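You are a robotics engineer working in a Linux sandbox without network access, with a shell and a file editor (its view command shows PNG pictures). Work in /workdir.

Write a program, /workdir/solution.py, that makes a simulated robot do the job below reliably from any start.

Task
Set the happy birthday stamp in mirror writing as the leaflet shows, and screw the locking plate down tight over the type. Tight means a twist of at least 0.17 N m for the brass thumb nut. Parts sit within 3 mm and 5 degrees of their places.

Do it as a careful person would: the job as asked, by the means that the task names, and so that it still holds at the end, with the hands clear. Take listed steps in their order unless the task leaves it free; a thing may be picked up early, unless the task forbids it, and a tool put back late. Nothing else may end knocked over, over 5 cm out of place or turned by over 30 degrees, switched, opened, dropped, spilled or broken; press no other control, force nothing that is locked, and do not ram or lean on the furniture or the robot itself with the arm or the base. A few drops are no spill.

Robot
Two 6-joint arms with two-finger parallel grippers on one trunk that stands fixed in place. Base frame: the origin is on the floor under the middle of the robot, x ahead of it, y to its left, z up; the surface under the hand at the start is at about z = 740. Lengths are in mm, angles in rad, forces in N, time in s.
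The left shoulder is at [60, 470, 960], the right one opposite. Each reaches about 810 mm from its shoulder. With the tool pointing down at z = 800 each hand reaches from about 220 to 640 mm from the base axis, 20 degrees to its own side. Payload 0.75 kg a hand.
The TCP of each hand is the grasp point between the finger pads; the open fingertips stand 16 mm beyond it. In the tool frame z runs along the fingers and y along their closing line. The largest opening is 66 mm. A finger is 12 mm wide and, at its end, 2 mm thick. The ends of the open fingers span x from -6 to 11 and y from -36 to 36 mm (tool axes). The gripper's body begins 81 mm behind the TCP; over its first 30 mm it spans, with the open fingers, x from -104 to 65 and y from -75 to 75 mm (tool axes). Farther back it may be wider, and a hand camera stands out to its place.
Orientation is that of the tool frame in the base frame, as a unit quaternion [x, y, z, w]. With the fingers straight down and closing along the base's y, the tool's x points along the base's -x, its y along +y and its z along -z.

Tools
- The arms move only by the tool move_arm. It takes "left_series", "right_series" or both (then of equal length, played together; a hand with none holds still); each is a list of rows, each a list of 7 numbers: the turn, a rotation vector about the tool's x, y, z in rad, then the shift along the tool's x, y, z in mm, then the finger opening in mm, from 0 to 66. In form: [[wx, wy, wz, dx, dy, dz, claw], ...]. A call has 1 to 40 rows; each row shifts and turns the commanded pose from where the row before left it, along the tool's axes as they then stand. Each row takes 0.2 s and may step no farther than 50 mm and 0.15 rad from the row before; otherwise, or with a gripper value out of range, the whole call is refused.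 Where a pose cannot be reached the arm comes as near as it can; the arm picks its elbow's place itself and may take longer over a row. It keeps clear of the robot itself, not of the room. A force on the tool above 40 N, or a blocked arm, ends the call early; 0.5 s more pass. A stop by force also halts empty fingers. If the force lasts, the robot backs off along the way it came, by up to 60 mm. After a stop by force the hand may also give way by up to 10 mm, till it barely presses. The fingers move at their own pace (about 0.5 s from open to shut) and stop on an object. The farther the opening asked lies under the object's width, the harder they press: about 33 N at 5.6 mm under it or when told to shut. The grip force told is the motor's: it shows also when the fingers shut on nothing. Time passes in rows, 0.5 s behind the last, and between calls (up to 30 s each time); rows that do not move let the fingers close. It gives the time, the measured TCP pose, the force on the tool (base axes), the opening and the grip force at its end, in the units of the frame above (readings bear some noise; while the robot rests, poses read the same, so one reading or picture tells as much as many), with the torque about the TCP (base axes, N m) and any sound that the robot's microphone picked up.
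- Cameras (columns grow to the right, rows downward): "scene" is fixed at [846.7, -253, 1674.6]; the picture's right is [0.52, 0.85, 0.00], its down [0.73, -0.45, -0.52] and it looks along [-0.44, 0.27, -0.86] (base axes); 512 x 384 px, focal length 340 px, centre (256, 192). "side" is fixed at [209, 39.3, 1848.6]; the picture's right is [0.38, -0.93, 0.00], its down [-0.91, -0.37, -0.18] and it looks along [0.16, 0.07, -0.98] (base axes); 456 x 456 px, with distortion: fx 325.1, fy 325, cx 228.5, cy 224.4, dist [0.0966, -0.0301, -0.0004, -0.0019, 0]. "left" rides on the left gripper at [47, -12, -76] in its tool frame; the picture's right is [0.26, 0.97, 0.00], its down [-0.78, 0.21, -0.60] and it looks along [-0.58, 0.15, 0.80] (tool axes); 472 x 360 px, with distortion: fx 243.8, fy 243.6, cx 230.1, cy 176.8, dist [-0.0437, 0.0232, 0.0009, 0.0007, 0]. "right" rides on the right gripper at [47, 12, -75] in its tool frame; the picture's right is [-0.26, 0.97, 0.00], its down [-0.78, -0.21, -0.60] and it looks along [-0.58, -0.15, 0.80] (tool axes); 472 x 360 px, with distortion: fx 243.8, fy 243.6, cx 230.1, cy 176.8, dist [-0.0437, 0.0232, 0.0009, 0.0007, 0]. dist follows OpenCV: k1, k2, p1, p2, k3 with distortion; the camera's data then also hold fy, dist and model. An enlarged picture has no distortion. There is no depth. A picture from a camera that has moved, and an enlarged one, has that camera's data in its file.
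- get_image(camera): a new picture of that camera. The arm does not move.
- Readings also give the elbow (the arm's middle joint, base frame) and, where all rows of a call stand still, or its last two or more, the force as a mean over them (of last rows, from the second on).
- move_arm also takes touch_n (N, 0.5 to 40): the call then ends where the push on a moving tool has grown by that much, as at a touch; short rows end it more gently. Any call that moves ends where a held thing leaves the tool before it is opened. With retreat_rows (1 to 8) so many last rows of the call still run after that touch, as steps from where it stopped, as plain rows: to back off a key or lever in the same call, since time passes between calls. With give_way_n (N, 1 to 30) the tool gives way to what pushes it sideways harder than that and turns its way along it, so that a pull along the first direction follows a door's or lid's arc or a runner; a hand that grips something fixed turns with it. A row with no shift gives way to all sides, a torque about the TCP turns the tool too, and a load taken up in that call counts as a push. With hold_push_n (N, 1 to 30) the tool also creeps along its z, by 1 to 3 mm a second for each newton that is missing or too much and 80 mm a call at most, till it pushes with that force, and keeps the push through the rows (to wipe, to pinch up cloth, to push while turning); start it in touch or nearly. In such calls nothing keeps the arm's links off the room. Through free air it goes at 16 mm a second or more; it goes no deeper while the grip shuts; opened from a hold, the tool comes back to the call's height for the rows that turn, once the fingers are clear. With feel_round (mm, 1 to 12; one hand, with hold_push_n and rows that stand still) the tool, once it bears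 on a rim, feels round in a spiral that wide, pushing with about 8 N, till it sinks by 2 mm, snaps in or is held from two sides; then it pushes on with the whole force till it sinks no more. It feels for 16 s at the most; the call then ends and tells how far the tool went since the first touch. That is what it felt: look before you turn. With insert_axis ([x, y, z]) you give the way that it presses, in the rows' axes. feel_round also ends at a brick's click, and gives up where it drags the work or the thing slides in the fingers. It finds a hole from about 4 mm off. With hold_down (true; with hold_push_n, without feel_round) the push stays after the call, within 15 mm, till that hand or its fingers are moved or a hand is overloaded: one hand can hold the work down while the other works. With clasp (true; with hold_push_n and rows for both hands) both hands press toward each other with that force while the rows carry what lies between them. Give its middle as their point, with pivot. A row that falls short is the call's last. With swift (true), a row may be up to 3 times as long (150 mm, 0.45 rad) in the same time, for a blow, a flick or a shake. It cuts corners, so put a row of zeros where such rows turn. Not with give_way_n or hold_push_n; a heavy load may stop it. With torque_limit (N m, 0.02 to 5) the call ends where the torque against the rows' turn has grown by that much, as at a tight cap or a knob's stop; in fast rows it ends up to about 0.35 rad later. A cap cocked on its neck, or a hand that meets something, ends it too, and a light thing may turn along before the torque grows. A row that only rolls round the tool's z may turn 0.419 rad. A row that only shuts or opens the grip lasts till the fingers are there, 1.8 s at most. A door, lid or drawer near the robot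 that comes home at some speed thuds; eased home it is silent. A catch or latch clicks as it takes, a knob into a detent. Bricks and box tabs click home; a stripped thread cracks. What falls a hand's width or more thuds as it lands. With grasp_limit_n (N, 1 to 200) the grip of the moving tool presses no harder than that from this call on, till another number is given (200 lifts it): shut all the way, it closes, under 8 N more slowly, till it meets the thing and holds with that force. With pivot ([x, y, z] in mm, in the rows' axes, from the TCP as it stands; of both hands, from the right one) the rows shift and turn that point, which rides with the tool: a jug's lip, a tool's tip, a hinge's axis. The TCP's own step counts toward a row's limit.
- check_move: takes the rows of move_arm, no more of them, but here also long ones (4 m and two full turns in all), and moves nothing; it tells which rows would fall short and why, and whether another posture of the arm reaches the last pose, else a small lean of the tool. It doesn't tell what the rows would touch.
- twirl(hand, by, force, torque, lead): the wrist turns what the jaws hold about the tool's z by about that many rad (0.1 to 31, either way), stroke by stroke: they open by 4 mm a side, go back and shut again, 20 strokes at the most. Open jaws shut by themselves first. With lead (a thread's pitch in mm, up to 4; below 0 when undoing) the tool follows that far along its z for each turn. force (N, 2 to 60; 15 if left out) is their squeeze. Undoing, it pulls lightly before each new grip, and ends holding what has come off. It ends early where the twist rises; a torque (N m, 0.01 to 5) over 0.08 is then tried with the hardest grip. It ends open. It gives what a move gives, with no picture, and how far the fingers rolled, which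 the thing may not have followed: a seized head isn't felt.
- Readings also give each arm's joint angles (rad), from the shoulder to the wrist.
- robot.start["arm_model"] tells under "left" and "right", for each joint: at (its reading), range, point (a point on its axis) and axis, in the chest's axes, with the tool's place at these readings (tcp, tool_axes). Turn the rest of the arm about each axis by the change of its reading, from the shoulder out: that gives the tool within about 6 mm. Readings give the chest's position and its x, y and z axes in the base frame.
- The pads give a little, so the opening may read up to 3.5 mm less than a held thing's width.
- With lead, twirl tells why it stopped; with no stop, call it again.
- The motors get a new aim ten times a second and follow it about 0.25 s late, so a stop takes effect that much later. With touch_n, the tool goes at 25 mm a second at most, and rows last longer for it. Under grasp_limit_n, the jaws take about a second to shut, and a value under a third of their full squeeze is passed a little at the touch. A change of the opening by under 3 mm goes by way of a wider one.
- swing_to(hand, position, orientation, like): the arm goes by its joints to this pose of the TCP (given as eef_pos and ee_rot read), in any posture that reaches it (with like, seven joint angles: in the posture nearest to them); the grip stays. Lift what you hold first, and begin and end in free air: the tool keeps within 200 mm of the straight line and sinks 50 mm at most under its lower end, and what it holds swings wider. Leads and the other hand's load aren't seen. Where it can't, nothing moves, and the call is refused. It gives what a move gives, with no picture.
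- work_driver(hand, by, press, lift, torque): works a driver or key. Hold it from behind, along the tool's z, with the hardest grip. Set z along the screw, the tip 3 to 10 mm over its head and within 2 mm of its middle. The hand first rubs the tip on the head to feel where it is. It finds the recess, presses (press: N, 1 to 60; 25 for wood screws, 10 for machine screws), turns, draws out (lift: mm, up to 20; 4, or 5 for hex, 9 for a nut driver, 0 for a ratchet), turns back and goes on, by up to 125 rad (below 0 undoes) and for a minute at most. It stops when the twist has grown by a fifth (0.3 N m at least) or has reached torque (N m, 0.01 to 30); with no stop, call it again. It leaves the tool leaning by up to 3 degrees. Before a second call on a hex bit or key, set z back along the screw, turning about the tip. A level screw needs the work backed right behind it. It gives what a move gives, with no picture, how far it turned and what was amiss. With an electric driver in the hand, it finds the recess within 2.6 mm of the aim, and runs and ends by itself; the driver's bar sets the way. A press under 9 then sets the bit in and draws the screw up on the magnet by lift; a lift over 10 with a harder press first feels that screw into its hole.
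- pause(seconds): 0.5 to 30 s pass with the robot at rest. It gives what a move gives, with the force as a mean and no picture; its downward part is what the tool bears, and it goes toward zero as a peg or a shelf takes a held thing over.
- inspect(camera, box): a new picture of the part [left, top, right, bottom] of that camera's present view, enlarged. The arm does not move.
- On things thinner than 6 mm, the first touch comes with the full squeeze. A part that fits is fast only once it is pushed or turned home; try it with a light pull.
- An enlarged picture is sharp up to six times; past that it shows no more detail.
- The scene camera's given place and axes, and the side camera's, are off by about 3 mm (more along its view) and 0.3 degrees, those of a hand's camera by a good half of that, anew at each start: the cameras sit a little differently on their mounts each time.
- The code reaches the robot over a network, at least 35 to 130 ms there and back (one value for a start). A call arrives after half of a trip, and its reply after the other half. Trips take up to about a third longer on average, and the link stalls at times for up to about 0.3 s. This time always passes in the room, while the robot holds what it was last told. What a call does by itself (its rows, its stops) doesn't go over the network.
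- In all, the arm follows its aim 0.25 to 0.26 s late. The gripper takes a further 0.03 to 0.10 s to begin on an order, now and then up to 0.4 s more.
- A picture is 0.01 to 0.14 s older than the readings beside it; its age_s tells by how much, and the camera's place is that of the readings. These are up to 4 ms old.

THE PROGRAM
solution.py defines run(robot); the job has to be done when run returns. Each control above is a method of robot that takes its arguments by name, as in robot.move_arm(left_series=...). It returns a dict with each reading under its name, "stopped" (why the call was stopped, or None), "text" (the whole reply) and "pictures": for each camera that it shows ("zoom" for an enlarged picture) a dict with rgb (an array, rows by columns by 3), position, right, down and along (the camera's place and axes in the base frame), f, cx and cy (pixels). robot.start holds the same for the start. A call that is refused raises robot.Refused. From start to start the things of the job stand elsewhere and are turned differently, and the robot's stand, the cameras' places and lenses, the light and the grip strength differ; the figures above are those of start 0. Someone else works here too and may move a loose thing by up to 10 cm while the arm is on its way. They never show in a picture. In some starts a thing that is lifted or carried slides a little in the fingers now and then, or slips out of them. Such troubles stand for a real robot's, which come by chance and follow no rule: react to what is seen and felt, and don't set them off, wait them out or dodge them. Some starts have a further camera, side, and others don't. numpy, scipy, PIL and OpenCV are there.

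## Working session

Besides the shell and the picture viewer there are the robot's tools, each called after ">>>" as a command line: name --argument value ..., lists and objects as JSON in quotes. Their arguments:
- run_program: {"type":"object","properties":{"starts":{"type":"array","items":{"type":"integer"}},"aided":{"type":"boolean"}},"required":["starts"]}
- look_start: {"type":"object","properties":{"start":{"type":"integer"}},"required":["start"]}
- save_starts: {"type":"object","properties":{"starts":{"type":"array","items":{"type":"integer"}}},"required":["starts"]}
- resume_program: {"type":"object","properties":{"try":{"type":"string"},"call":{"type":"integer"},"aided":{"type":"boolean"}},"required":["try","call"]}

Start 0 reads:
t: 0.0
left_eef_pos: [307.1, 176.3, 1060.8]
left_ee_rot: [0.002, 1.0, 0.008, -0.006]
left_contact_force: [0.5, 0.1, 0.7]
left_wrist_torque: [-0.01, 0.0, 0.04]
left_finger_gap: 65.8
left_grip_force: 0.0
left_joint angles: [0.871, 0.096, 0.0, 1.449, 0.0, 1.616, 0.867]
left_elbow: [115.4, 401.8, 1251.6]
right_eef_pos: [347.5, -55.3, 959.0]
right_ee_rot: [-0.003, 1.0, -0.01, -0.006]
right_contact_force: [-0.2, 0.6, -0.5]
right_wrist_torque: [-0.04, 0.01, 0.03]
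right_finger_gap: 66.0
right_grip_force: 0.0
right_joint angles: [0.965, 0.56, 0.0, 1.089, 0.0, 1.515, 0.958]
right_elbow: [179.4, -298.5, 1183.7]
chest position: [0.1, 0.1, 959.9]
chest axes: [[1.0, 0.0, 0.0], [0.0, 1.0, 0.0], [0.0, 0.0, 1.0]]
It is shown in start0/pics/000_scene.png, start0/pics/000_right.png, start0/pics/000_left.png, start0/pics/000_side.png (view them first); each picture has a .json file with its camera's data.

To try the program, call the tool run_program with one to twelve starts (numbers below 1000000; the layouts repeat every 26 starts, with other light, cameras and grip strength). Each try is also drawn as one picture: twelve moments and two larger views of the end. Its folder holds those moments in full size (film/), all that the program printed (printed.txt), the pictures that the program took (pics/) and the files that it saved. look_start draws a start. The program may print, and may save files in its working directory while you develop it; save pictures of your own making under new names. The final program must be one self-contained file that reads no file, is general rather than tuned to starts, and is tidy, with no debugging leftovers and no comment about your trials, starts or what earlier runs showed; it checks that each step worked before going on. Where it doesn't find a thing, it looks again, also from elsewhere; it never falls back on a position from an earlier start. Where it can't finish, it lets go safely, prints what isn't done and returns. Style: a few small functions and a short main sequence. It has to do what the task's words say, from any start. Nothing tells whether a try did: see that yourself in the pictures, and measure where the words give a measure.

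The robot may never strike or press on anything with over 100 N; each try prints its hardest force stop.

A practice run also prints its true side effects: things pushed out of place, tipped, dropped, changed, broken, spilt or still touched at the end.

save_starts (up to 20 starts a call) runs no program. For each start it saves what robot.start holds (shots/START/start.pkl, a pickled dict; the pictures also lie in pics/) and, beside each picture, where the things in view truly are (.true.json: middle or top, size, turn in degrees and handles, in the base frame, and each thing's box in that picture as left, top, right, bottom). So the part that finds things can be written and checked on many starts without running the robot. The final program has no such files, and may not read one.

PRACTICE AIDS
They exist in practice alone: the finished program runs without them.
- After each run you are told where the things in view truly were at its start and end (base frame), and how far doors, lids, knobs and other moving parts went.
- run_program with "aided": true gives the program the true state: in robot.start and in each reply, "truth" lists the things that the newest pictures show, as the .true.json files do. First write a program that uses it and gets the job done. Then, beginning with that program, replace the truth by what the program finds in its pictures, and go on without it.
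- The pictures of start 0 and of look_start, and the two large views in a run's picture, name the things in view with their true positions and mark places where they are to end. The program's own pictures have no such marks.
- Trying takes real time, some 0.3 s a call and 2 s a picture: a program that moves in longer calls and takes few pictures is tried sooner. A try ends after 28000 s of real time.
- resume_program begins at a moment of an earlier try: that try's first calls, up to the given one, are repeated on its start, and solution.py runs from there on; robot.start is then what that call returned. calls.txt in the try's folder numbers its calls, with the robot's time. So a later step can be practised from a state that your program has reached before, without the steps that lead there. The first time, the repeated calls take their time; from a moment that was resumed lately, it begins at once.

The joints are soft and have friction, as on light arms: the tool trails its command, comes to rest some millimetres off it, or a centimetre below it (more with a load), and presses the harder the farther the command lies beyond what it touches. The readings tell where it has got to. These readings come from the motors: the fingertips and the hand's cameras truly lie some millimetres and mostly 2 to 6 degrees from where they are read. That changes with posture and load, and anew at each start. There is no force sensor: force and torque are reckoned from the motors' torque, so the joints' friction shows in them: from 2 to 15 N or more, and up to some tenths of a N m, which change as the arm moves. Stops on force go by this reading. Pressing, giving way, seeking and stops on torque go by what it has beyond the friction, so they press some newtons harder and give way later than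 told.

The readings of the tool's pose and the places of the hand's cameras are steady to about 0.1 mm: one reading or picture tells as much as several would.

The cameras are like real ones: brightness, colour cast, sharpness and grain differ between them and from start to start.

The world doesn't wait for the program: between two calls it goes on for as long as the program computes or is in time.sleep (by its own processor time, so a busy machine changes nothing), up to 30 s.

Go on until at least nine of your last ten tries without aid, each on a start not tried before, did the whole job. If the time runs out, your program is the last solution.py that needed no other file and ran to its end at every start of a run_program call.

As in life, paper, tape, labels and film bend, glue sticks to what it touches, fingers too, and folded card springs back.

```bash
cd /workdir; ls -laR . | head -50; for f in start0/pics/*.json; do echo $f; cat $f; echo; done; nproc; free -g; python3 -V; pip list 2>/dev/null
```

```text
.:
total 16
drwxr-xr-x  4 agent agent 4096 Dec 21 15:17 .
drwxr-xr-x 22 root  root  4096 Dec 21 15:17 ..
drwxr-xr-x  2 agent agent 4096 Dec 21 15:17 pics
drwxr-xr-x  3 agent agent 4096 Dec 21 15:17 start0

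./pics:
total 8
drwxr-xr-x 2 agent agent 4096 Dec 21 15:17 .
drwxr-xr-x 4 agent agent 4096 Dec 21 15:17 ..

./start0:
total 12
drwxr-xr-x 3 agent agent 4096 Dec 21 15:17 .
drwxr-xr-x 4 agent agent 4096 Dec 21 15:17 ..
drwxr-xr-x 2 agent agent 4096 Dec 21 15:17 pics

./start0/pics:
total 1076
drwxr-xr-x 2 agent agent   4096 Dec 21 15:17 .
drwxr-xr-x 3 agent agent   4096 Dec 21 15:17 ..
-rw-r--r-- 1 agent agent    273 Jan  1  1970 000_left.json
-rw-r--r-- 1 agent agent 228418 Jan  1  1970 000_left.png
-rw-r--r-- 1 agent agent    276 Jan  1  1970 000_right.json
-rw-r--r-- 1 agent agent 241495 Jan  1  1970 000_right.png
-rw-r--r-- 1 agent agent    195 Jan  1  1970 000_scene.json
-rw-r--r-- 1 agent agent 320562 Jan  1  1970 000_scene.png
-rw-r--r-- 1 agent agent    274 Jan  1  1970 000_side.json
-rw-r--r-- 1 agent agent 280534 Jan  1  1970 000_side.png
start0/pics/000_left.json
{"position": [261.4, 164.1, 1137.5], "right": [-0.2519, 0.9676, 0.0178], "down": [0.7838, 0.1932, 0.5903], "along": [0.5677, 0.1626, -0.807], "f": 243.8, "cx": 230.1, "cy": 176.8, "fy": 243.6, "dist": [-0.0437, 0.0232, 0.0009, 0.0007, 0], "model": "radial", "age_s": 0.106}
start0/pics/000_right.json
{"position": [300.7, -41.7, 1035.1], "right": [0.2512, 0.9677, -0.0213], "down": [0.7841, -0.1906, 0.5907], "along": [0.5675, -0.1651, -0.8066], "f": 243.8, "cx": 230.1, "cy": 176.8, "fy": 243.6, "dist": [-0.0437, 0.0232, 0.0009, 0.0007, 0], "model": "radial", "age_s": 0.086}
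start0/pics/000_scene.json
{"position": [846.7, -253.0, 1674.6], "right": [0.5196, 0.8544, 0.0], "down": [0.7317, -0.445, -0.5163], "along": [-0.4411, 0.2683, -0.8564], "f": 339.5, "cx": 256.0, "cy": 192.0, "age_s": 0.089}
start0/pics/000_side.json
{"position": [209.0, 39.3, 1848.6], "right": [0.3766, -0.9264, 0.0], "down": [-0.9119, -0.3707, -0.1759], "along": [0.163, 0.0663, -0.9844], "f": 325.1, "cx": 228.5, "cy": 224.4, "fy": 325.0, "dist": [0.0966, -0.0301, -0.0004, -0.0019, 0], "model": "radial", "age_s": 0.103}
2
               total        used        free      shared  buff/cache   available
Mem:               3           0           3           0           0           3
Swap:              0           0           0
Python 3.13.15
```

View /workdir/start0/pics/000_scene.png

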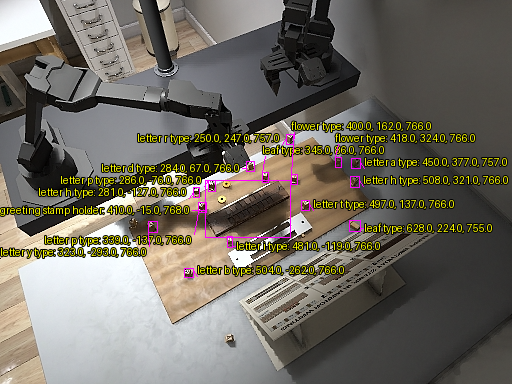

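View /workdir/start0/pics/000_right.png

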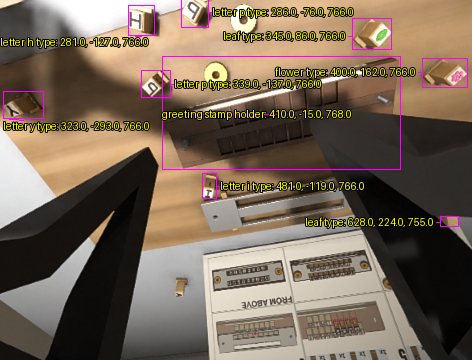

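View /workdir/start0/pics/000_left.png

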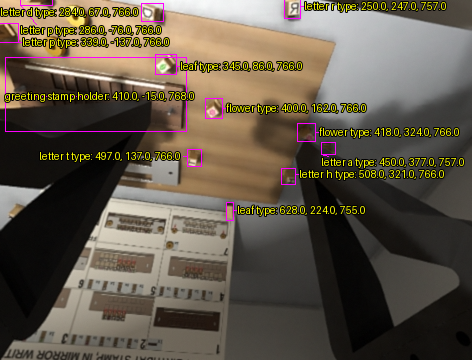

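View /workdir/start0/pics/000_side.png

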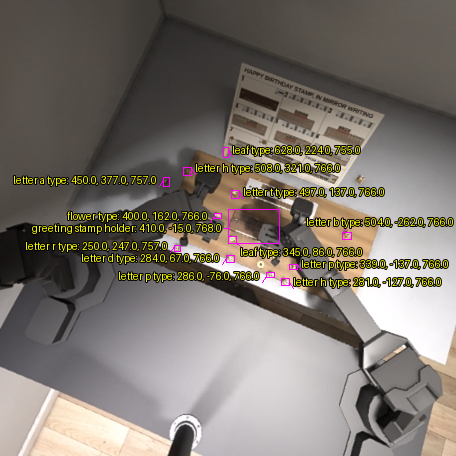

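>>> save_starts --starts '[0,1,2,3,4,5,6,7,8,9,10,11,12,13,14,15,16,17,18,19]'

```text
shots/0: start.pkl, pics/000_scene.true.json, pics/000_right.true.json, pics/000_left.true.json, pics/000_side.true.json
shots/1: start.pkl, pics/000_scene.true.json, pics/000_right.true.json, pics/000_left.true.json, pics/000_side.true.json
shots/2: start.pkl, pics/000_scene.true.json, pics/000_right.true.json, pics/000_left.true.json, pics/000_side.true.json
shots/3: start.pkl, pics/000_scene.true.json, pics/000_right.true.json, pics/000_left.true.json, pics/000_side.true.json
shots/4: start.pkl, pics/000_scene.true.json, pics/000_right.true.json, pics/000_left.true.json, pics/000_side.true.json
shots/5: start.pkl, pics/000_scene.true.json, pics/000_right.true.json, pics/000_left.true.json, pics/000_side.true.json
shots/6: start.pkl, pics/000_scene.true.json, pics/000_right.true.json, pics/000_left.true.json, pics/000_side.true.json
shots/7: start.pkl, pics/000_scene.true.json, pics/000_right.true.json, pics/000_left.true.json, pics/000_side.true.json
shots/8: start.pkl, pics/000_scene.true.json, pics/000_right.true.json, pics/000_left.true.json, pics/000_side.true.json
shots/9: start.pkl, pics/000_scene.true.json, pics/000_right.true.json, pics/000_left.true.json, pics/000_side.true.json
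shots/10: start.pkl, pics/000_scene.true.json, pics/000_right.true.json, pics/000_left.true.json, pics/000_side.true.json
shots/11: start.pkl, pics/000_scene.true.json, pics/000_right.true.json, pics/000_left.true.json, pics/000_side.true.json
shots/12: start.pkl, pics/000_scene.true.json, pics/000_right.true.json, pics/000_left.true.json, pics/000_side.true.json
shots/13: start.pkl, pics/000_scene.true.json, pics/000_right.true.json, pics/000_left.true.json, pics/000_side.true.json
shots/14: start.pkl, pics/000_scene.true.json, pics/000_right.true.json, pics/000_left.true.json, pics/000_side.true.json
shots/15: start.pkl, pics/000_scene.true.json, pics/000_right.true.json, pics/000_left.true.json, pics/000_side.true.json
shots/16: start.pkl, pics/000_scene.true.json, pics/000_right.true.json, pics/000_left.true.json, pics/000_side.true.json
shots/17: start.pkl, pics/000_scene.true.json, pics/000_right.true.json, pics/000_left.true.json, pics/000_side.true.json
shots/18: start.pkl, pics/000_scene.true.json, pics/000_right.true.json, pics/000_left.true.json, pics/000_side.true.json
shots/19: start.pkl, pics/000_scene.true.json, pics/000_right.true.json, pics/000_left.true.json, pics/000_side.true.json
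```

>>> look_start --start 1

```text
t: 0.0
left_eef_pos: [377.3, 179.0, 999.9]
left_ee_rot: [0.001, 1.0, 0.008, -0.009]
left_contact_force: [-0.6, -0.9, -1.8]
left_wrist_torque: [-0.05, -0.02, 0.0]
left_finger_gap: 66.0
left_grip_force: 0.1
left_joint angles: [0.742, 0.271, 0.0, 1.414, 0.002, 1.48, 0.738]
left_elbow: [161.6, 377.8, 1233.0]
right_eef_pos: [338.2, -99.5, 1023.9]
right_ee_rot: [-0.002, 1.0, -0.009, -0.006]
right_contact_force: [0.1, -1.2, 0.0]
right_wrist_torque: [0.02, -0.01, 0.01]
right_finger_gap: 66.0
right_grip_force: 0.1
right_joint angles: [0.927, 0.384, 0.0, 1.162, 0.0, 1.618, 0.923]
right_elbow: [159.5, -336.5, 1217.8]
chest position: [0.0, -0.1, 960.1]
chest axes: [[1.0, 0.0004, 0.0], [-0.0004, 1.0, 0.0], [0.0, 0.0, 1.0]]
pictures: runs/002_start1/pics/000_scene.png, runs/002_start1/pics/000_right.png, runs/002_start1/pics/000_left.png, runs/002_start1/pics/000_side.png
```

```bash
cd /workdir; cat > solution.py <<'E'
def run(robot):
    r=robot.inspect(camera="side", box=[225,55,395,225]); print(r["text"]); print({k:(v if k!='rgb' else v.shape) for k,v in r["pictures"]["zoom"].items()})
    robot.inspect(camera="side", box=[235,60,315,140])
    robot.inspect(camera="side", box=[305,80,385,160])
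    robot.inspect(camera="side", box=[225,110,305,190])
    robot.inspect(camera="side", box=[295,125,375,205])
    robot.inspect(camera="right", box=[190,230,400,360])
    robot.inspect(camera="right", box=[200,255,300,355])
    robot.inspect(camera="right", box=[290,250,390,350])
    robot.inspect(camera="right", box=[150,0,410,200])
    robot.inspect(camera="left", box=[20,190,240,360])
    r=robot.inspect(camera="scene", box=[190,170,320,270]); print({k:(v if k!='rgb' else v.shape) for k,v in r["pictures"]["zoom"].items()})
    r=robot.inspect(camera="scene", box=[200,180,260,230]); print({k:(v if k!='rgb' else v.shape) for k,v in r["pictures"]["zoom"].items()})
    r=robot.inspect(camera="scene", box=[0,0,512,384]); print({k:(v if k!='rgb' else v.shape) for k,v in r["pictures"]["zoom"].items()})
    r=robot.inspect(camera="scene", box=[235,215,430,375]); print({k:(v if k!='rgb' else v.shape) for k,v in r["pictures"]["zoom"].items()})
    r=robot.inspect(camera="right", box=[0,0,472,360]); print({k:(v if k!='rgb' else v.shape) for k,v in r["pictures"]["zoom"].items()})
E
```

```text
(no output)
```

>>> run_program --starts '[0]'

```text
start 0: the program ran to its end; ended at 2 s after 15 calls; force stops 0; side effects: none; picture: runs/003_start0/film.png
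truly, at the start (base frame, mm): greeting stamp holder middle [410.0, -15.0, 768.0], turned -90.0 degrees; leaf type middle [345.0, 86.0, 766.0], turned -137.0 degrees; flower type middle [418.0, 324.0, 766.0], turned 56.0 degrees; letter h type middle [508.0, 321.0, 766.0], turned 2.0 degrees; letter a type middle [450.0, 377.0, 757.0], turned 92.0 degrees; letter p type middle [286.0, -76.0, 766.0], turned 42.0 degrees; letter p type middle [339.0, -137.0, 766.0], turned 25.0 degrees; letter y type middle [323.0, -293.0, 766.0], turned -84.0 degrees; flower type middle [400.0, 162.0, 766.0], turned 42.0 degrees; leaf type middle [628.0, 224.0, 755.0], turned -82.0 degrees; letter b type middle [504.0, -262.0, 766.0], turned 144.0 degrees; letter i type middle [481.0, -119.0, 766.0], turned -117.0 degrees; letter r type middle [250.0, 247.0, 757.0], turned 103.0 degrees; letter t type middle [497.0, 137.0, 766.0], turned 172.0 degrees; letter h type middle [281.0, -127.0, 766.0], turned 63.0 degrees; letter d type middle [284.0, 67.0, 766.0], turned 171.0 degrees
truly, at the end (base frame, mm): greeting stamp holder middle [410.0, -15.0, 768.0], turned -90.0 degrees; leaf type middle [345.0, 86.0, 766.0], turned -137.0 degrees; flower type middle [418.0, 324.0, 766.0], turned 56.0 degrees; letter h type middle [508.0, 321.0, 766.0], turned 2.0 degrees; letter a type middle [450.0, 377.0, 757.0], turned 92.0 degrees; letter p type middle [286.0, -76.0, 766.0], turned 42.0 degrees; letter p type middle [339.0, -137.0, 766.0], turned 25.0 degrees; letter y type middle [323.0, -293.0, 766.0], turned -84.0 degrees; flower type middle [400.0, 162.0, 766.0], turned 42.0 degrees; leaf type middle [628.0, 224.0, 755.0], turned -82.0 degrees; letter b type middle [504.0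, -262.0, 766.0], turned 144.0 degrees; letter i type middle [481.0, -119.0, 766.0], turned -117.0 degrees; letter r type middle [250.0, 247.0, 757.0], turned 103.0 degrees; letter t type middle [497.0, 137.0, 766.0], turned 172.0 degrees; letter h type middle [281.0, -127.0, 766.0], turned 63.0 degrees; letter d type middle [284.0, 67.0, 766.0], turned 171.0 degrees
2.73 times; it has an f, cx and cy of its own
{'position': array([ 209. ,   39.3, 1848.6]), 'right': array([ 0.3766, -0.9264,  0.    ]), 'down': array([-0.9119, -0.3707, -0.1759]), 'along': array([ 0.163 ,  0.0663, -0.9844]), 'f': 889.0, 'cx': 9.4, 'cy': 453.3, 'age_s': 0.093, 'rgb': (456, 456, 3)}
{'position': array([ 846.7, -253. , 1674.6]), 'right': array([0.5196, 0.8544, 0.    ]), 'down': array([ 0.7317, -0.445 , -0.5163]), 'along': array([-0.4411,  0.2683, -0.8564]), 'f': 1303.8, 'cx': 259.8, 'cy': 84.5, 'age_s': 0.083, 'rgb': (384, 512, 3)}
{'position': array([ 846.7, -253. , 1674.6]), 'right': array([0.5196, 0.8544, 0.    ]), 'down': array([ 0.7317, -0.445 , -0.5163]), 'along': array([-0.4411,  0.2683, -0.8564]), 'f': 2607.7, 'cx': 455.7, 'cy': 92.2, 'age_s': 0.093, 'rgb': (384, 512, 3)}
{'position': array([ 846.7, -253. , 1674.6]), 'right': array([0.5196, 0.8544, 0.    ]), 'down': array([ 0.7317, -0.445 , -0.5163]), 'along': array([-0.4411,  0.2683, -0.8564]), 'f': 339.5, 'cx': 256.0, 'cy': 192.0, 'age_s': 0.092, 'rgb': (384, 512, 3)}
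{'position': array([ 846.7, -253. , 1674.6]), 'right': array([0.5196, 0.8544, 0.    ]), 'down': array([ 0.7317, -0.445 , -0.5163]), 'along': array([-0.4411,  0.2683, -0.8564]), 'f': 814.9, 'cx': 72.4, 'cy': -55.2, 'age_s': 0.072, 'rgb': (384, 512, 3)}
{'position': array([ 300.7,  -41.7, 1035.1]), 'right': array([ 0.2512,  0.9677, -0.0213]), 'down': array([ 0.7841, -0.1906,  0.5907]), 'along': array([ 0.5675, -0.165 , -0.8066]), 'f': 237.5, 'cx': 230.6, 'cy': 175.6, 'age_s': 0.079, 'rgb': (357, 472, 3)}
```

```bash
cd /workdir; ls -R runs/003_start0; cat runs/003_start0/calls.txt; cat > mont.py <<'E'
import sys,cv2,numpy as np
def mont(ims,out,cols=3,scale=1.0):
    ims=[cv2.imread(f) if isinstance(f,str) else f for f in ims]
    if scale!=1: ims=[cv2.resize(i,None,fx=scale,fy=scale,interpolation=cv2.INTER_CUBIC if scale>1 else cv2.INTER_AREA) for i in ims]
    h=max(i.shape[0] for i in ims); w=max(i.shape[1] for i in ims)
    rows=(len(ims)+cols-1)//cols
    M=np.zeros((rows*h,cols*w,3),np.uint8)
    for k,i in enumerate(ims):
        if i.ndim==2: i=np.dstack([i]*3)
        M[k//cols*h:k//cols*h+i.shape[0],k%cols*w:k%cols*w+i.shape[1]]=i
    cv2.imwrite(out,M)
if __name__=="__main__":
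    mont(sys.argv[4:],sys.argv[1],int(sys.argv[2]),float(sys.argv[3]))
E
mkdir -p v; python3 mont.py v/a.png 3 1.2 $(ls runs/003_start0/pics/*zoom*.png | head -6); python3 mont.py v/b.png 3 1.2 $(ls runs/003_start0/pics/*zoom*.png | tail -9)
```

```text
runs/003_start0:
calls.txt
film
film.png
pics
printed.txt
solution.py

runs/003_start0/film:
00_0s.png
01_0s.png
02_0s.png
03_0s.png
04_0s.png
05_0s.png
06_2s.png
07_2s.png
08_2s.png
09_2s.png
10_2s.png
11_2s.png

runs/003_start0/pics:
000_left.json
000_left.png
000_right.json
000_right.png
000_scene.json
000_scene.png
000_side.json
000_side.png
001_zoom.json
001_zoom.png
002_zoom.json
002_zoom.png
003_zoom.json
003_zoom.png
004_zoom.json
004_zoom.png
005_zoom.json
005_zoom.png
006_zoom.json
006_zoom.png
007_zoom.json
007_zoom.png
008_zoom.json
008_zoom.png
009_zoom.json
009_zoom.png
010_zoom.json
010_zoom.png
011_zoom.json
011_zoom.png
012_zoom.json
012_zoom.png
013_zoom.json
013_zoom.png
014_zoom.json
014_zoom.png
015_zoom.json
015_zoom.png
1 0.1 s inspect
2 0.2 s inspect
3 0.3 s inspect
4 0.4 s inspect
5 0.5 s inspect
6 0.6 s inspect
7 0.7 s inspect
8 0.8 s inspect
9 0.9 s inspect
10 1.0 s inspect
11 1.1 s inspect
12 1.2 s inspect
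13 1.3 s inspect
14 1.4 s inspect
15 1.5 s inspect
```

View /workdir/v/a.png

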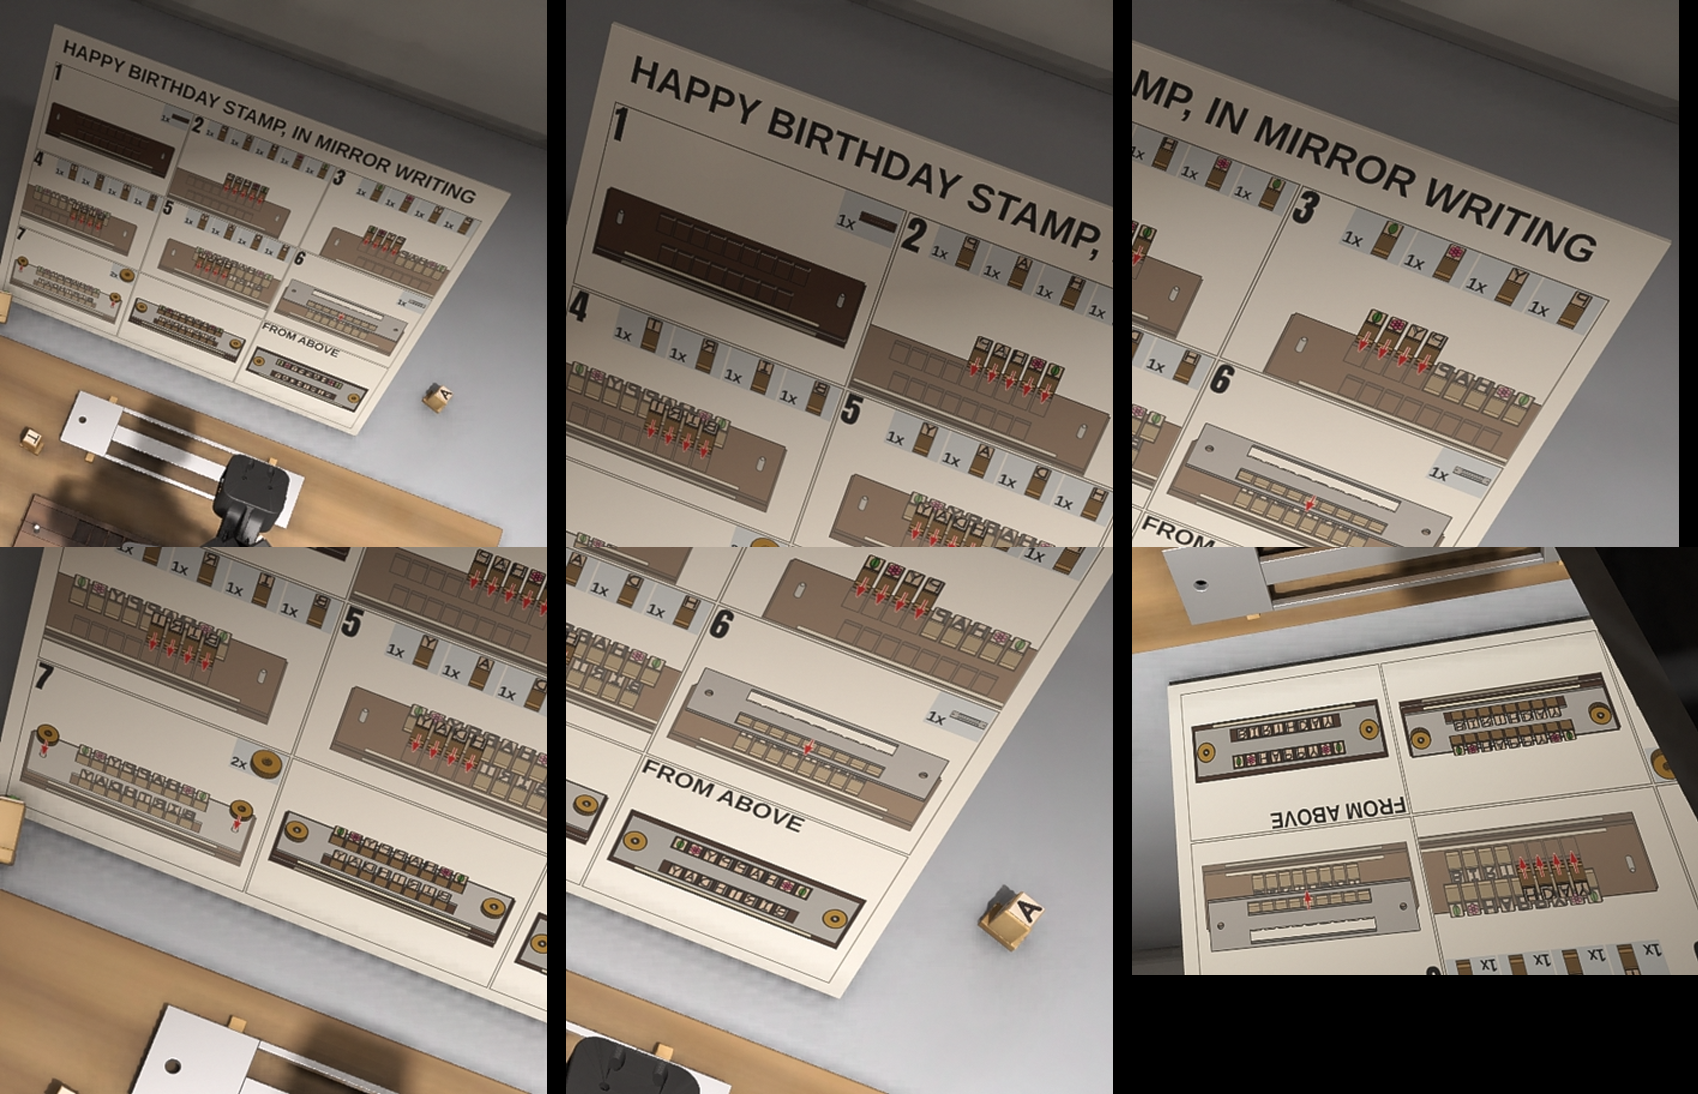

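View /workdir/v/b.png

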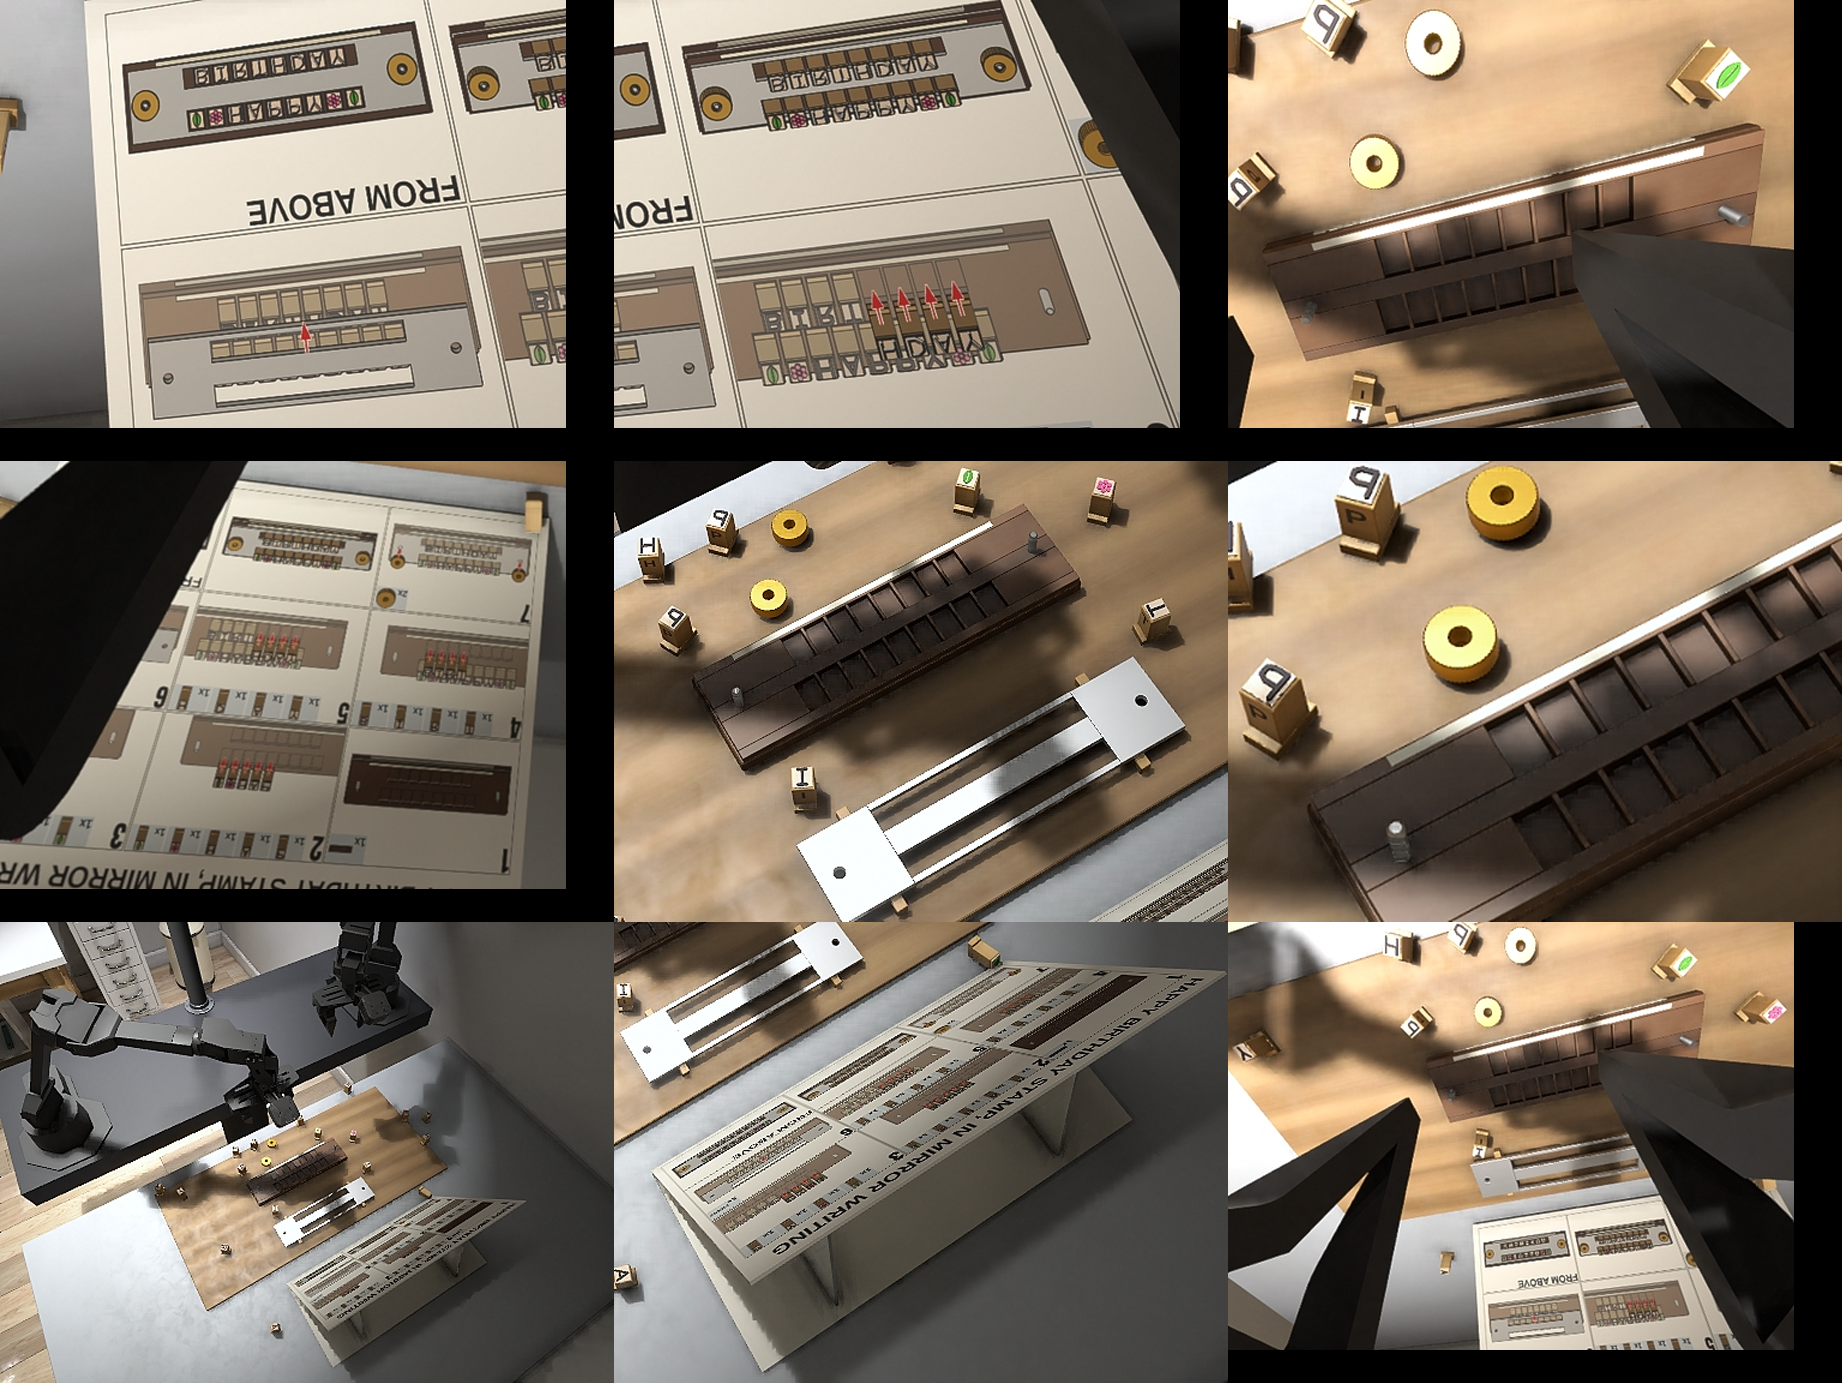

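>>> save_starts --starts '[26,27,28,29,30,31,32,33,34,35,36,37]'

```text
shots/26: start.pkl, pics/000_scene.true.json, pics/000_right.true.json, pics/000_left.true.json, pics/000_side.true.json
shots/27: start.pkl, pics/000_scene.true.json, pics/000_right.true.json, pics/000_left.true.json, pics/000_side.true.json
shots/28: start.pkl, pics/000_scene.true.json, pics/000_right.true.json, pics/000_left.true.json, pics/000_side.true.json
shots/29: start.pkl, pics/000_scene.true.json, pics/000_right.true.json, pics/000_left.true.json, pics/000_side.true.json
shots/30: start.pkl, pics/000_scene.true.json, pics/000_right.true.json, pics/000_left.true.json, pics/000_side.true.json
shots/31: start.pkl, pics/000_scene.true.json, pics/000_right.true.json, pics/000_left.true.json, pics/000_side.true.json
shots/32: start.pkl, pics/000_scene.true.json, pics/000_right.true.json, pics/000_left.true.json, pics/000_side.true.json
shots/33: start.pkl, pics/000_scene.true.json, pics/000_right.true.json, pics/000_left.true.json, pics/000_side.true.json
shots/34: start.pkl, pics/000_scene.true.json, pics/000_right.true.json, pics/000_left.true.json, pics/000_side.true.json
shots/35: start.pkl, pics/000_scene.true.json, pics/000_right.true.json, pics/000_left.true.json, pics/000_side.true.json
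shots/36: start.pkl, pics/000_scene.true.json, pics/000_right.true.json, pics/000_left.true.json, pics/000_side.true.json
shots/37: start.pkl, pics/000_scene.true.json, pics/000_right.true.json, pics/000_left.true.json, pics/000_side.true.json
```

```bash
cd /workdir; python3 mont.py v/a.png 4 1 $(for i in 0 1 2 3 4 5 6 7 8 9 10 11; do echo shots/$i/pics/000_scene.png; done); python3 - <<'E'
import json,glob,pickle
for s in range(20):
    T={}
    for f in glob.glob(f'shots/{s}/pics/*.true.json'):
        for t in json.load(open(f))['things']:
            T[(t['name'],tuple(t['centre']))]=t
    d=pickle.load(open(f'shots/{s}/start.pkl','rb'))
    print(s,len(T),list(d['pictures']),d['pictures']['scene']['position'],d['pictures']['scene']['f'],d['arm_model']['left']['point'][1],d['arm_model']['right']['point'][1], d['chest position'])
    print('   ',[ (t['name'],t['centre'],t['yaw'],t['tilt'],t['size']) for t in T.values() if 'type' not in t['name'] or t['tilt']>0])
E
```

```text
0 16 ['scene', 'right', 'left', 'side'] [ 846.7 -253.  1674.6] 339.5 [60.0, 470.0, 0.0] [60.0, -470.0, 0.0] [0.1, 0.1, 959.9]
    [('greeting stamp holder', [410.0, -15.0, 768.0], -90.0, 0, [260.0, 72.0, 38.0]), ('leaf type', [628.0, 224.0, 755.0], -82.0, 72, [14.0, 22.0, 34.0])]
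1 16 ['scene', 'right', 'left', 'side'] [ 671.9 -659.4 1535. ] 373.8 [60.0, 470.0, 0.0] [60.0, -470.0, 0.0] [0.0, -0.1, 960.1]
    [('greeting stamp holder', [510.0, 35.0, 768.0], -90.0, 0, [260.0, 72.0, 38.0]), ('letter d type', [725.0, 298.0, 747.0], 38.0, 90, [14.0, 22.0, 34.0])]
2 16 ['scene', 'right', 'left', 'side'] [ 141.  -621.4 1455.8] 425.6 [60.0, 470.0, 0.0] [60.0, -470.0, 0.0] [0.1, 0.1, 960.0]
    [('greeting stamp holder', [460.0, 35.0, 768.0], -90.0, 0, [260.0, 72.0, 38.0])]
3 16 ['scene', 'right', 'left', 'side'] [ 949.6  215.9 1686.9] 469.8 [60.0, 470.0, 0.0] [60.0, -470.0, 0.0] [0.1, 0.1, 959.9]
    [('greeting stamp holder', [460.0, 35.0, 768.0], -90.0, 0, [260.0, 72.0, 38.0])]
4 16 ['scene', 'right', 'left', 'side'] [ 519.2 -804.1 1383.4] 442.3 [60.0, 470.0, 0.0] [60.0, -470.0, 0.0] [0.0, -0.0, 959.9]
    [('greeting stamp holder', [460.0, 35.0, 768.0], -90.0, 0, [260.0, 72.0, 38.0]), ('letter b type', [407.0, -346.0, 749.0], -173.0, 98, [14.0, 22.0, 34.0])]
5 16 ['scene', 'right', 'left', 'side'] [ 674.9  467.6 1681.3] 431.6 [60.0, 470.0, 0.0] [60.0, -470.0, 0.0] [0.1, -0.1, 959.9]
    [('greeting stamp holder', [410.0, -15.0, 768.0], -90.0, 0, [260.0, 72.0, 38.0]), ('letter h type', [507.0, 328.0, 756.0], 90.0, 48, [14.0, 22.0, 34.0]), ('leaf type', [255.0, 237.0, 749.0], 105.0, 98, [14.0, 22.0, 34.0]), ('letter d type', [384.0, 353.0, 747.0], -71.0, 90, [14.0, 22.0, 34.0])]
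6 16 ['scene', 'right', 'left', 'side'] [ 952.9 -170.6 1619.3] 436.6 [60.0, 470.0, 0.0] [60.0, -470.0, 0.0] [0.1, 0.2, 960.0]
    [('greeting stamp holder', [460.0, 35.0, 768.0], -90.0, 0, [260.0, 72.0, 38.0]), ('flower type', [298.0, 186.0, 747.0], -114.0, 90, [14.0, 22.0, 34.0])]
7 16 ['scene', 'right', 'left', 'side'] [  191.  -1021.4  1704.5] 527.5 [60.0, 470.0, 0.0] [60.0, -470.0, 0.0] [-0.0, 0.0, 960.0]
    [('greeting stamp holder', [397.0, -36.0, 768.0], -101.0, 0, [260.0, 72.0, 38.0]), ('letter p type', [436.0, 355.0, 747.0], -174.0, 90, [14.0, 22.0, 34.0]), ('letter d type', [684.0, 259.0, 747.0], 51.0, 90, [14.0, 22.0, 34.0])]
8 16 ['scene', 'right', 'left', 'side'] [ 914.9 -233.3 1668.3] 465.2 [60.0, 470.0, 0.0] [60.0, -470.0, 0.0] [-0.1, 0.2, 960.1]
    [('greeting stamp holder', [460.0, -15.0, 768.0], -90.0, 0, [260.0, 72.0, 38.0]), ('letter h type', [520.0, 358.0, 747.0], -69.0, 90, [14.0, 22.0, 34.0])]
9 16 ['scene', 'right', 'left', 'side'] [-203.3  488.2 1396. ] 499.9 [60.0, 470.0, 0.0] [60.0, -470.0, 0.0] [-0.0, -0.1, 960.1]
    [('greeting stamp holder', [422.0, 3.0, 768.0], 92.0, 0, [260.0, 72.0, 38.0]), ('letter d type', [253.0, 252.0, 747.0], -4.0, 90, [14.0, 22.0, 34.0])]
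10 16 ['scene', 'right', 'left', 'side'] [ 872.9 -473.7 1581.1] 457.8 [60.0, 470.0, 0.0] [60.0, -470.0, 0.0] [0.1, 0.1, 960.1]
    [('greeting stamp holder', [460.0, -15.0, 768.0], -90.0, 0, [260.0, 72.0, 38.0]), ('flower type', [342.0, 359.0, 749.0], 178.0, 98, [14.0, 22.0, 34.0]), ('letter t type', [368.0, -387.0, 747.0], -29.0, 90, [14.0, 22.0, 34.0])]
11 16 ['scene', 'right', 'left', 'side'] [ 149.6 -596.6 1468.6] 498.1 [60.0, 470.0, 0.0] [60.0, -470.0, 0.0] [0.1, -0.1, 960.0]
    [('greeting stamp holder', [445.0, 13.0, 768.0], -90.0, 0, [260.0, 72.0, 38.0]), ('letter d type', [658.0, 313.0, 749.0], -82.0, 98, [14.0, 22.0, 34.0])]
12 16 ['scene', 'right', 'left', 'side'] [ 784.   356.2 1640.8] 421.2 [60.0, 470.0, 0.0] [60.0, -470.0, 0.0] [-0.1, 0.0, 959.8]
    [('greeting stamp holder', [416.0, -36.0, 768.0], -40.0, 0, [260.0, 72.0, 38.0])]
13 16 ['scene', 'right', 'left', 'side'] [ 320.5 -673.5 1571.1] 395.0 [60.0, 470.0, 0.0] [60.0, -470.0, 0.0] [0.1, -0.0, 960.0]
    [('greeting stamp holder', [460.0, -15.0, 768.0], -90.0, 0, [260.0, 72.0, 38.0])]
14 16 ['scene', 'right', 'left', 'side'] [   59.4 -1055.   1567.4] 527.5 [60.0, 470.0, 0.0] [60.0, -470.0, 0.0] [0.0, -0.2, 960.0]
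    [('greeting stamp holder', [460.0, -15.0, 768.0], -90.0, 0, [260.0, 72.0, 38.0]), ('letter i type', [394.0, -387.0, 749.0], -22.0, 98, [14.0, 22.0, 34.0])]
15 16 ['scene', 'right', 'left', 'side'] [ 698.1 -524.2 1610.8] 371.8 [60.0, 470.0, 0.0] [60.0, -470.0, 0.0] [0.1, 0.1, 960.2]
    [('greeting stamp holder', [482.0, 100.0, 768.0], 88.0, 0, [260.0, 72.0, 38.0])]
16 16 ['scene', 'right', 'left', 'side'] [ 760.7 -478.7 1500.1] 400.1 [60.0, 470.0, 0.0] [60.0, -470.0, 0.0] [-0.1, -0.2, 960.1]
    [('greeting stamp holder', [410.0, -15.0, 768.0], -90.0, 0, [260.0, 72.0, 38.0]), ('leaf type', [253.0, 103.0, 747.0], 42.0, 90, [14.0, 22.0, 34.0]), ('flower type', [248.0, 44.0, 747.0], -165.0, 90, [14.0, 22.0, 34.0])]
17 16 ['scene', 'right', 'left', 'side'] [ 975.4  604.9 1423.6] 422.2 [60.0, 470.0, 0.0] [60.0, -470.0, 0.0] [-0.1, -0.0, 960.0]
    [('greeting stamp holder', [460.0, 85.0, 768.0], -90.0, 0, [260.0, 72.0, 38.0]), ('letter h type', [305.0, 244.0, 747.0], -123.0, 90, [14.0, 22.0, 34.0])]
18 16 ['scene', 'right', 'left', 'side'] [ 179.  -682.8 1463.8] 402.6 [60.0, 470.0, 0.0] [60.0, -470.0, 0.0] [0.0, -0.1, 960.1]
    [('greeting stamp holder', [460.0, 35.0, 768.0], -90.0, 0, [260.0, 72.0, 38.0]), ('letter a type', [300.0, -7.0, 747.0], -25.0, 90, [14.0, 22.0, 34.0]), ('flower type', [397.0, 406.0, 747.0], -70.0, 90, [14.0, 22.0, 34.0]), ('letter h type', [688.0, -215.0, 749.0], 108.0, 98, [14.0, 22.0, 34.0])]
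19 16 ['scene', 'right', 'left', 'side'] [ 156.7 -750.9 1803. ] 527.5 [60.0, 470.0, 0.0] [60.0, -470.0, 0.0] [0.0, -0.1, 960.0]
    [('greeting stamp holder', [460.0, 85.0, 768.0], -90.0, 0, [260.0, 72.0, 38.0])]
```

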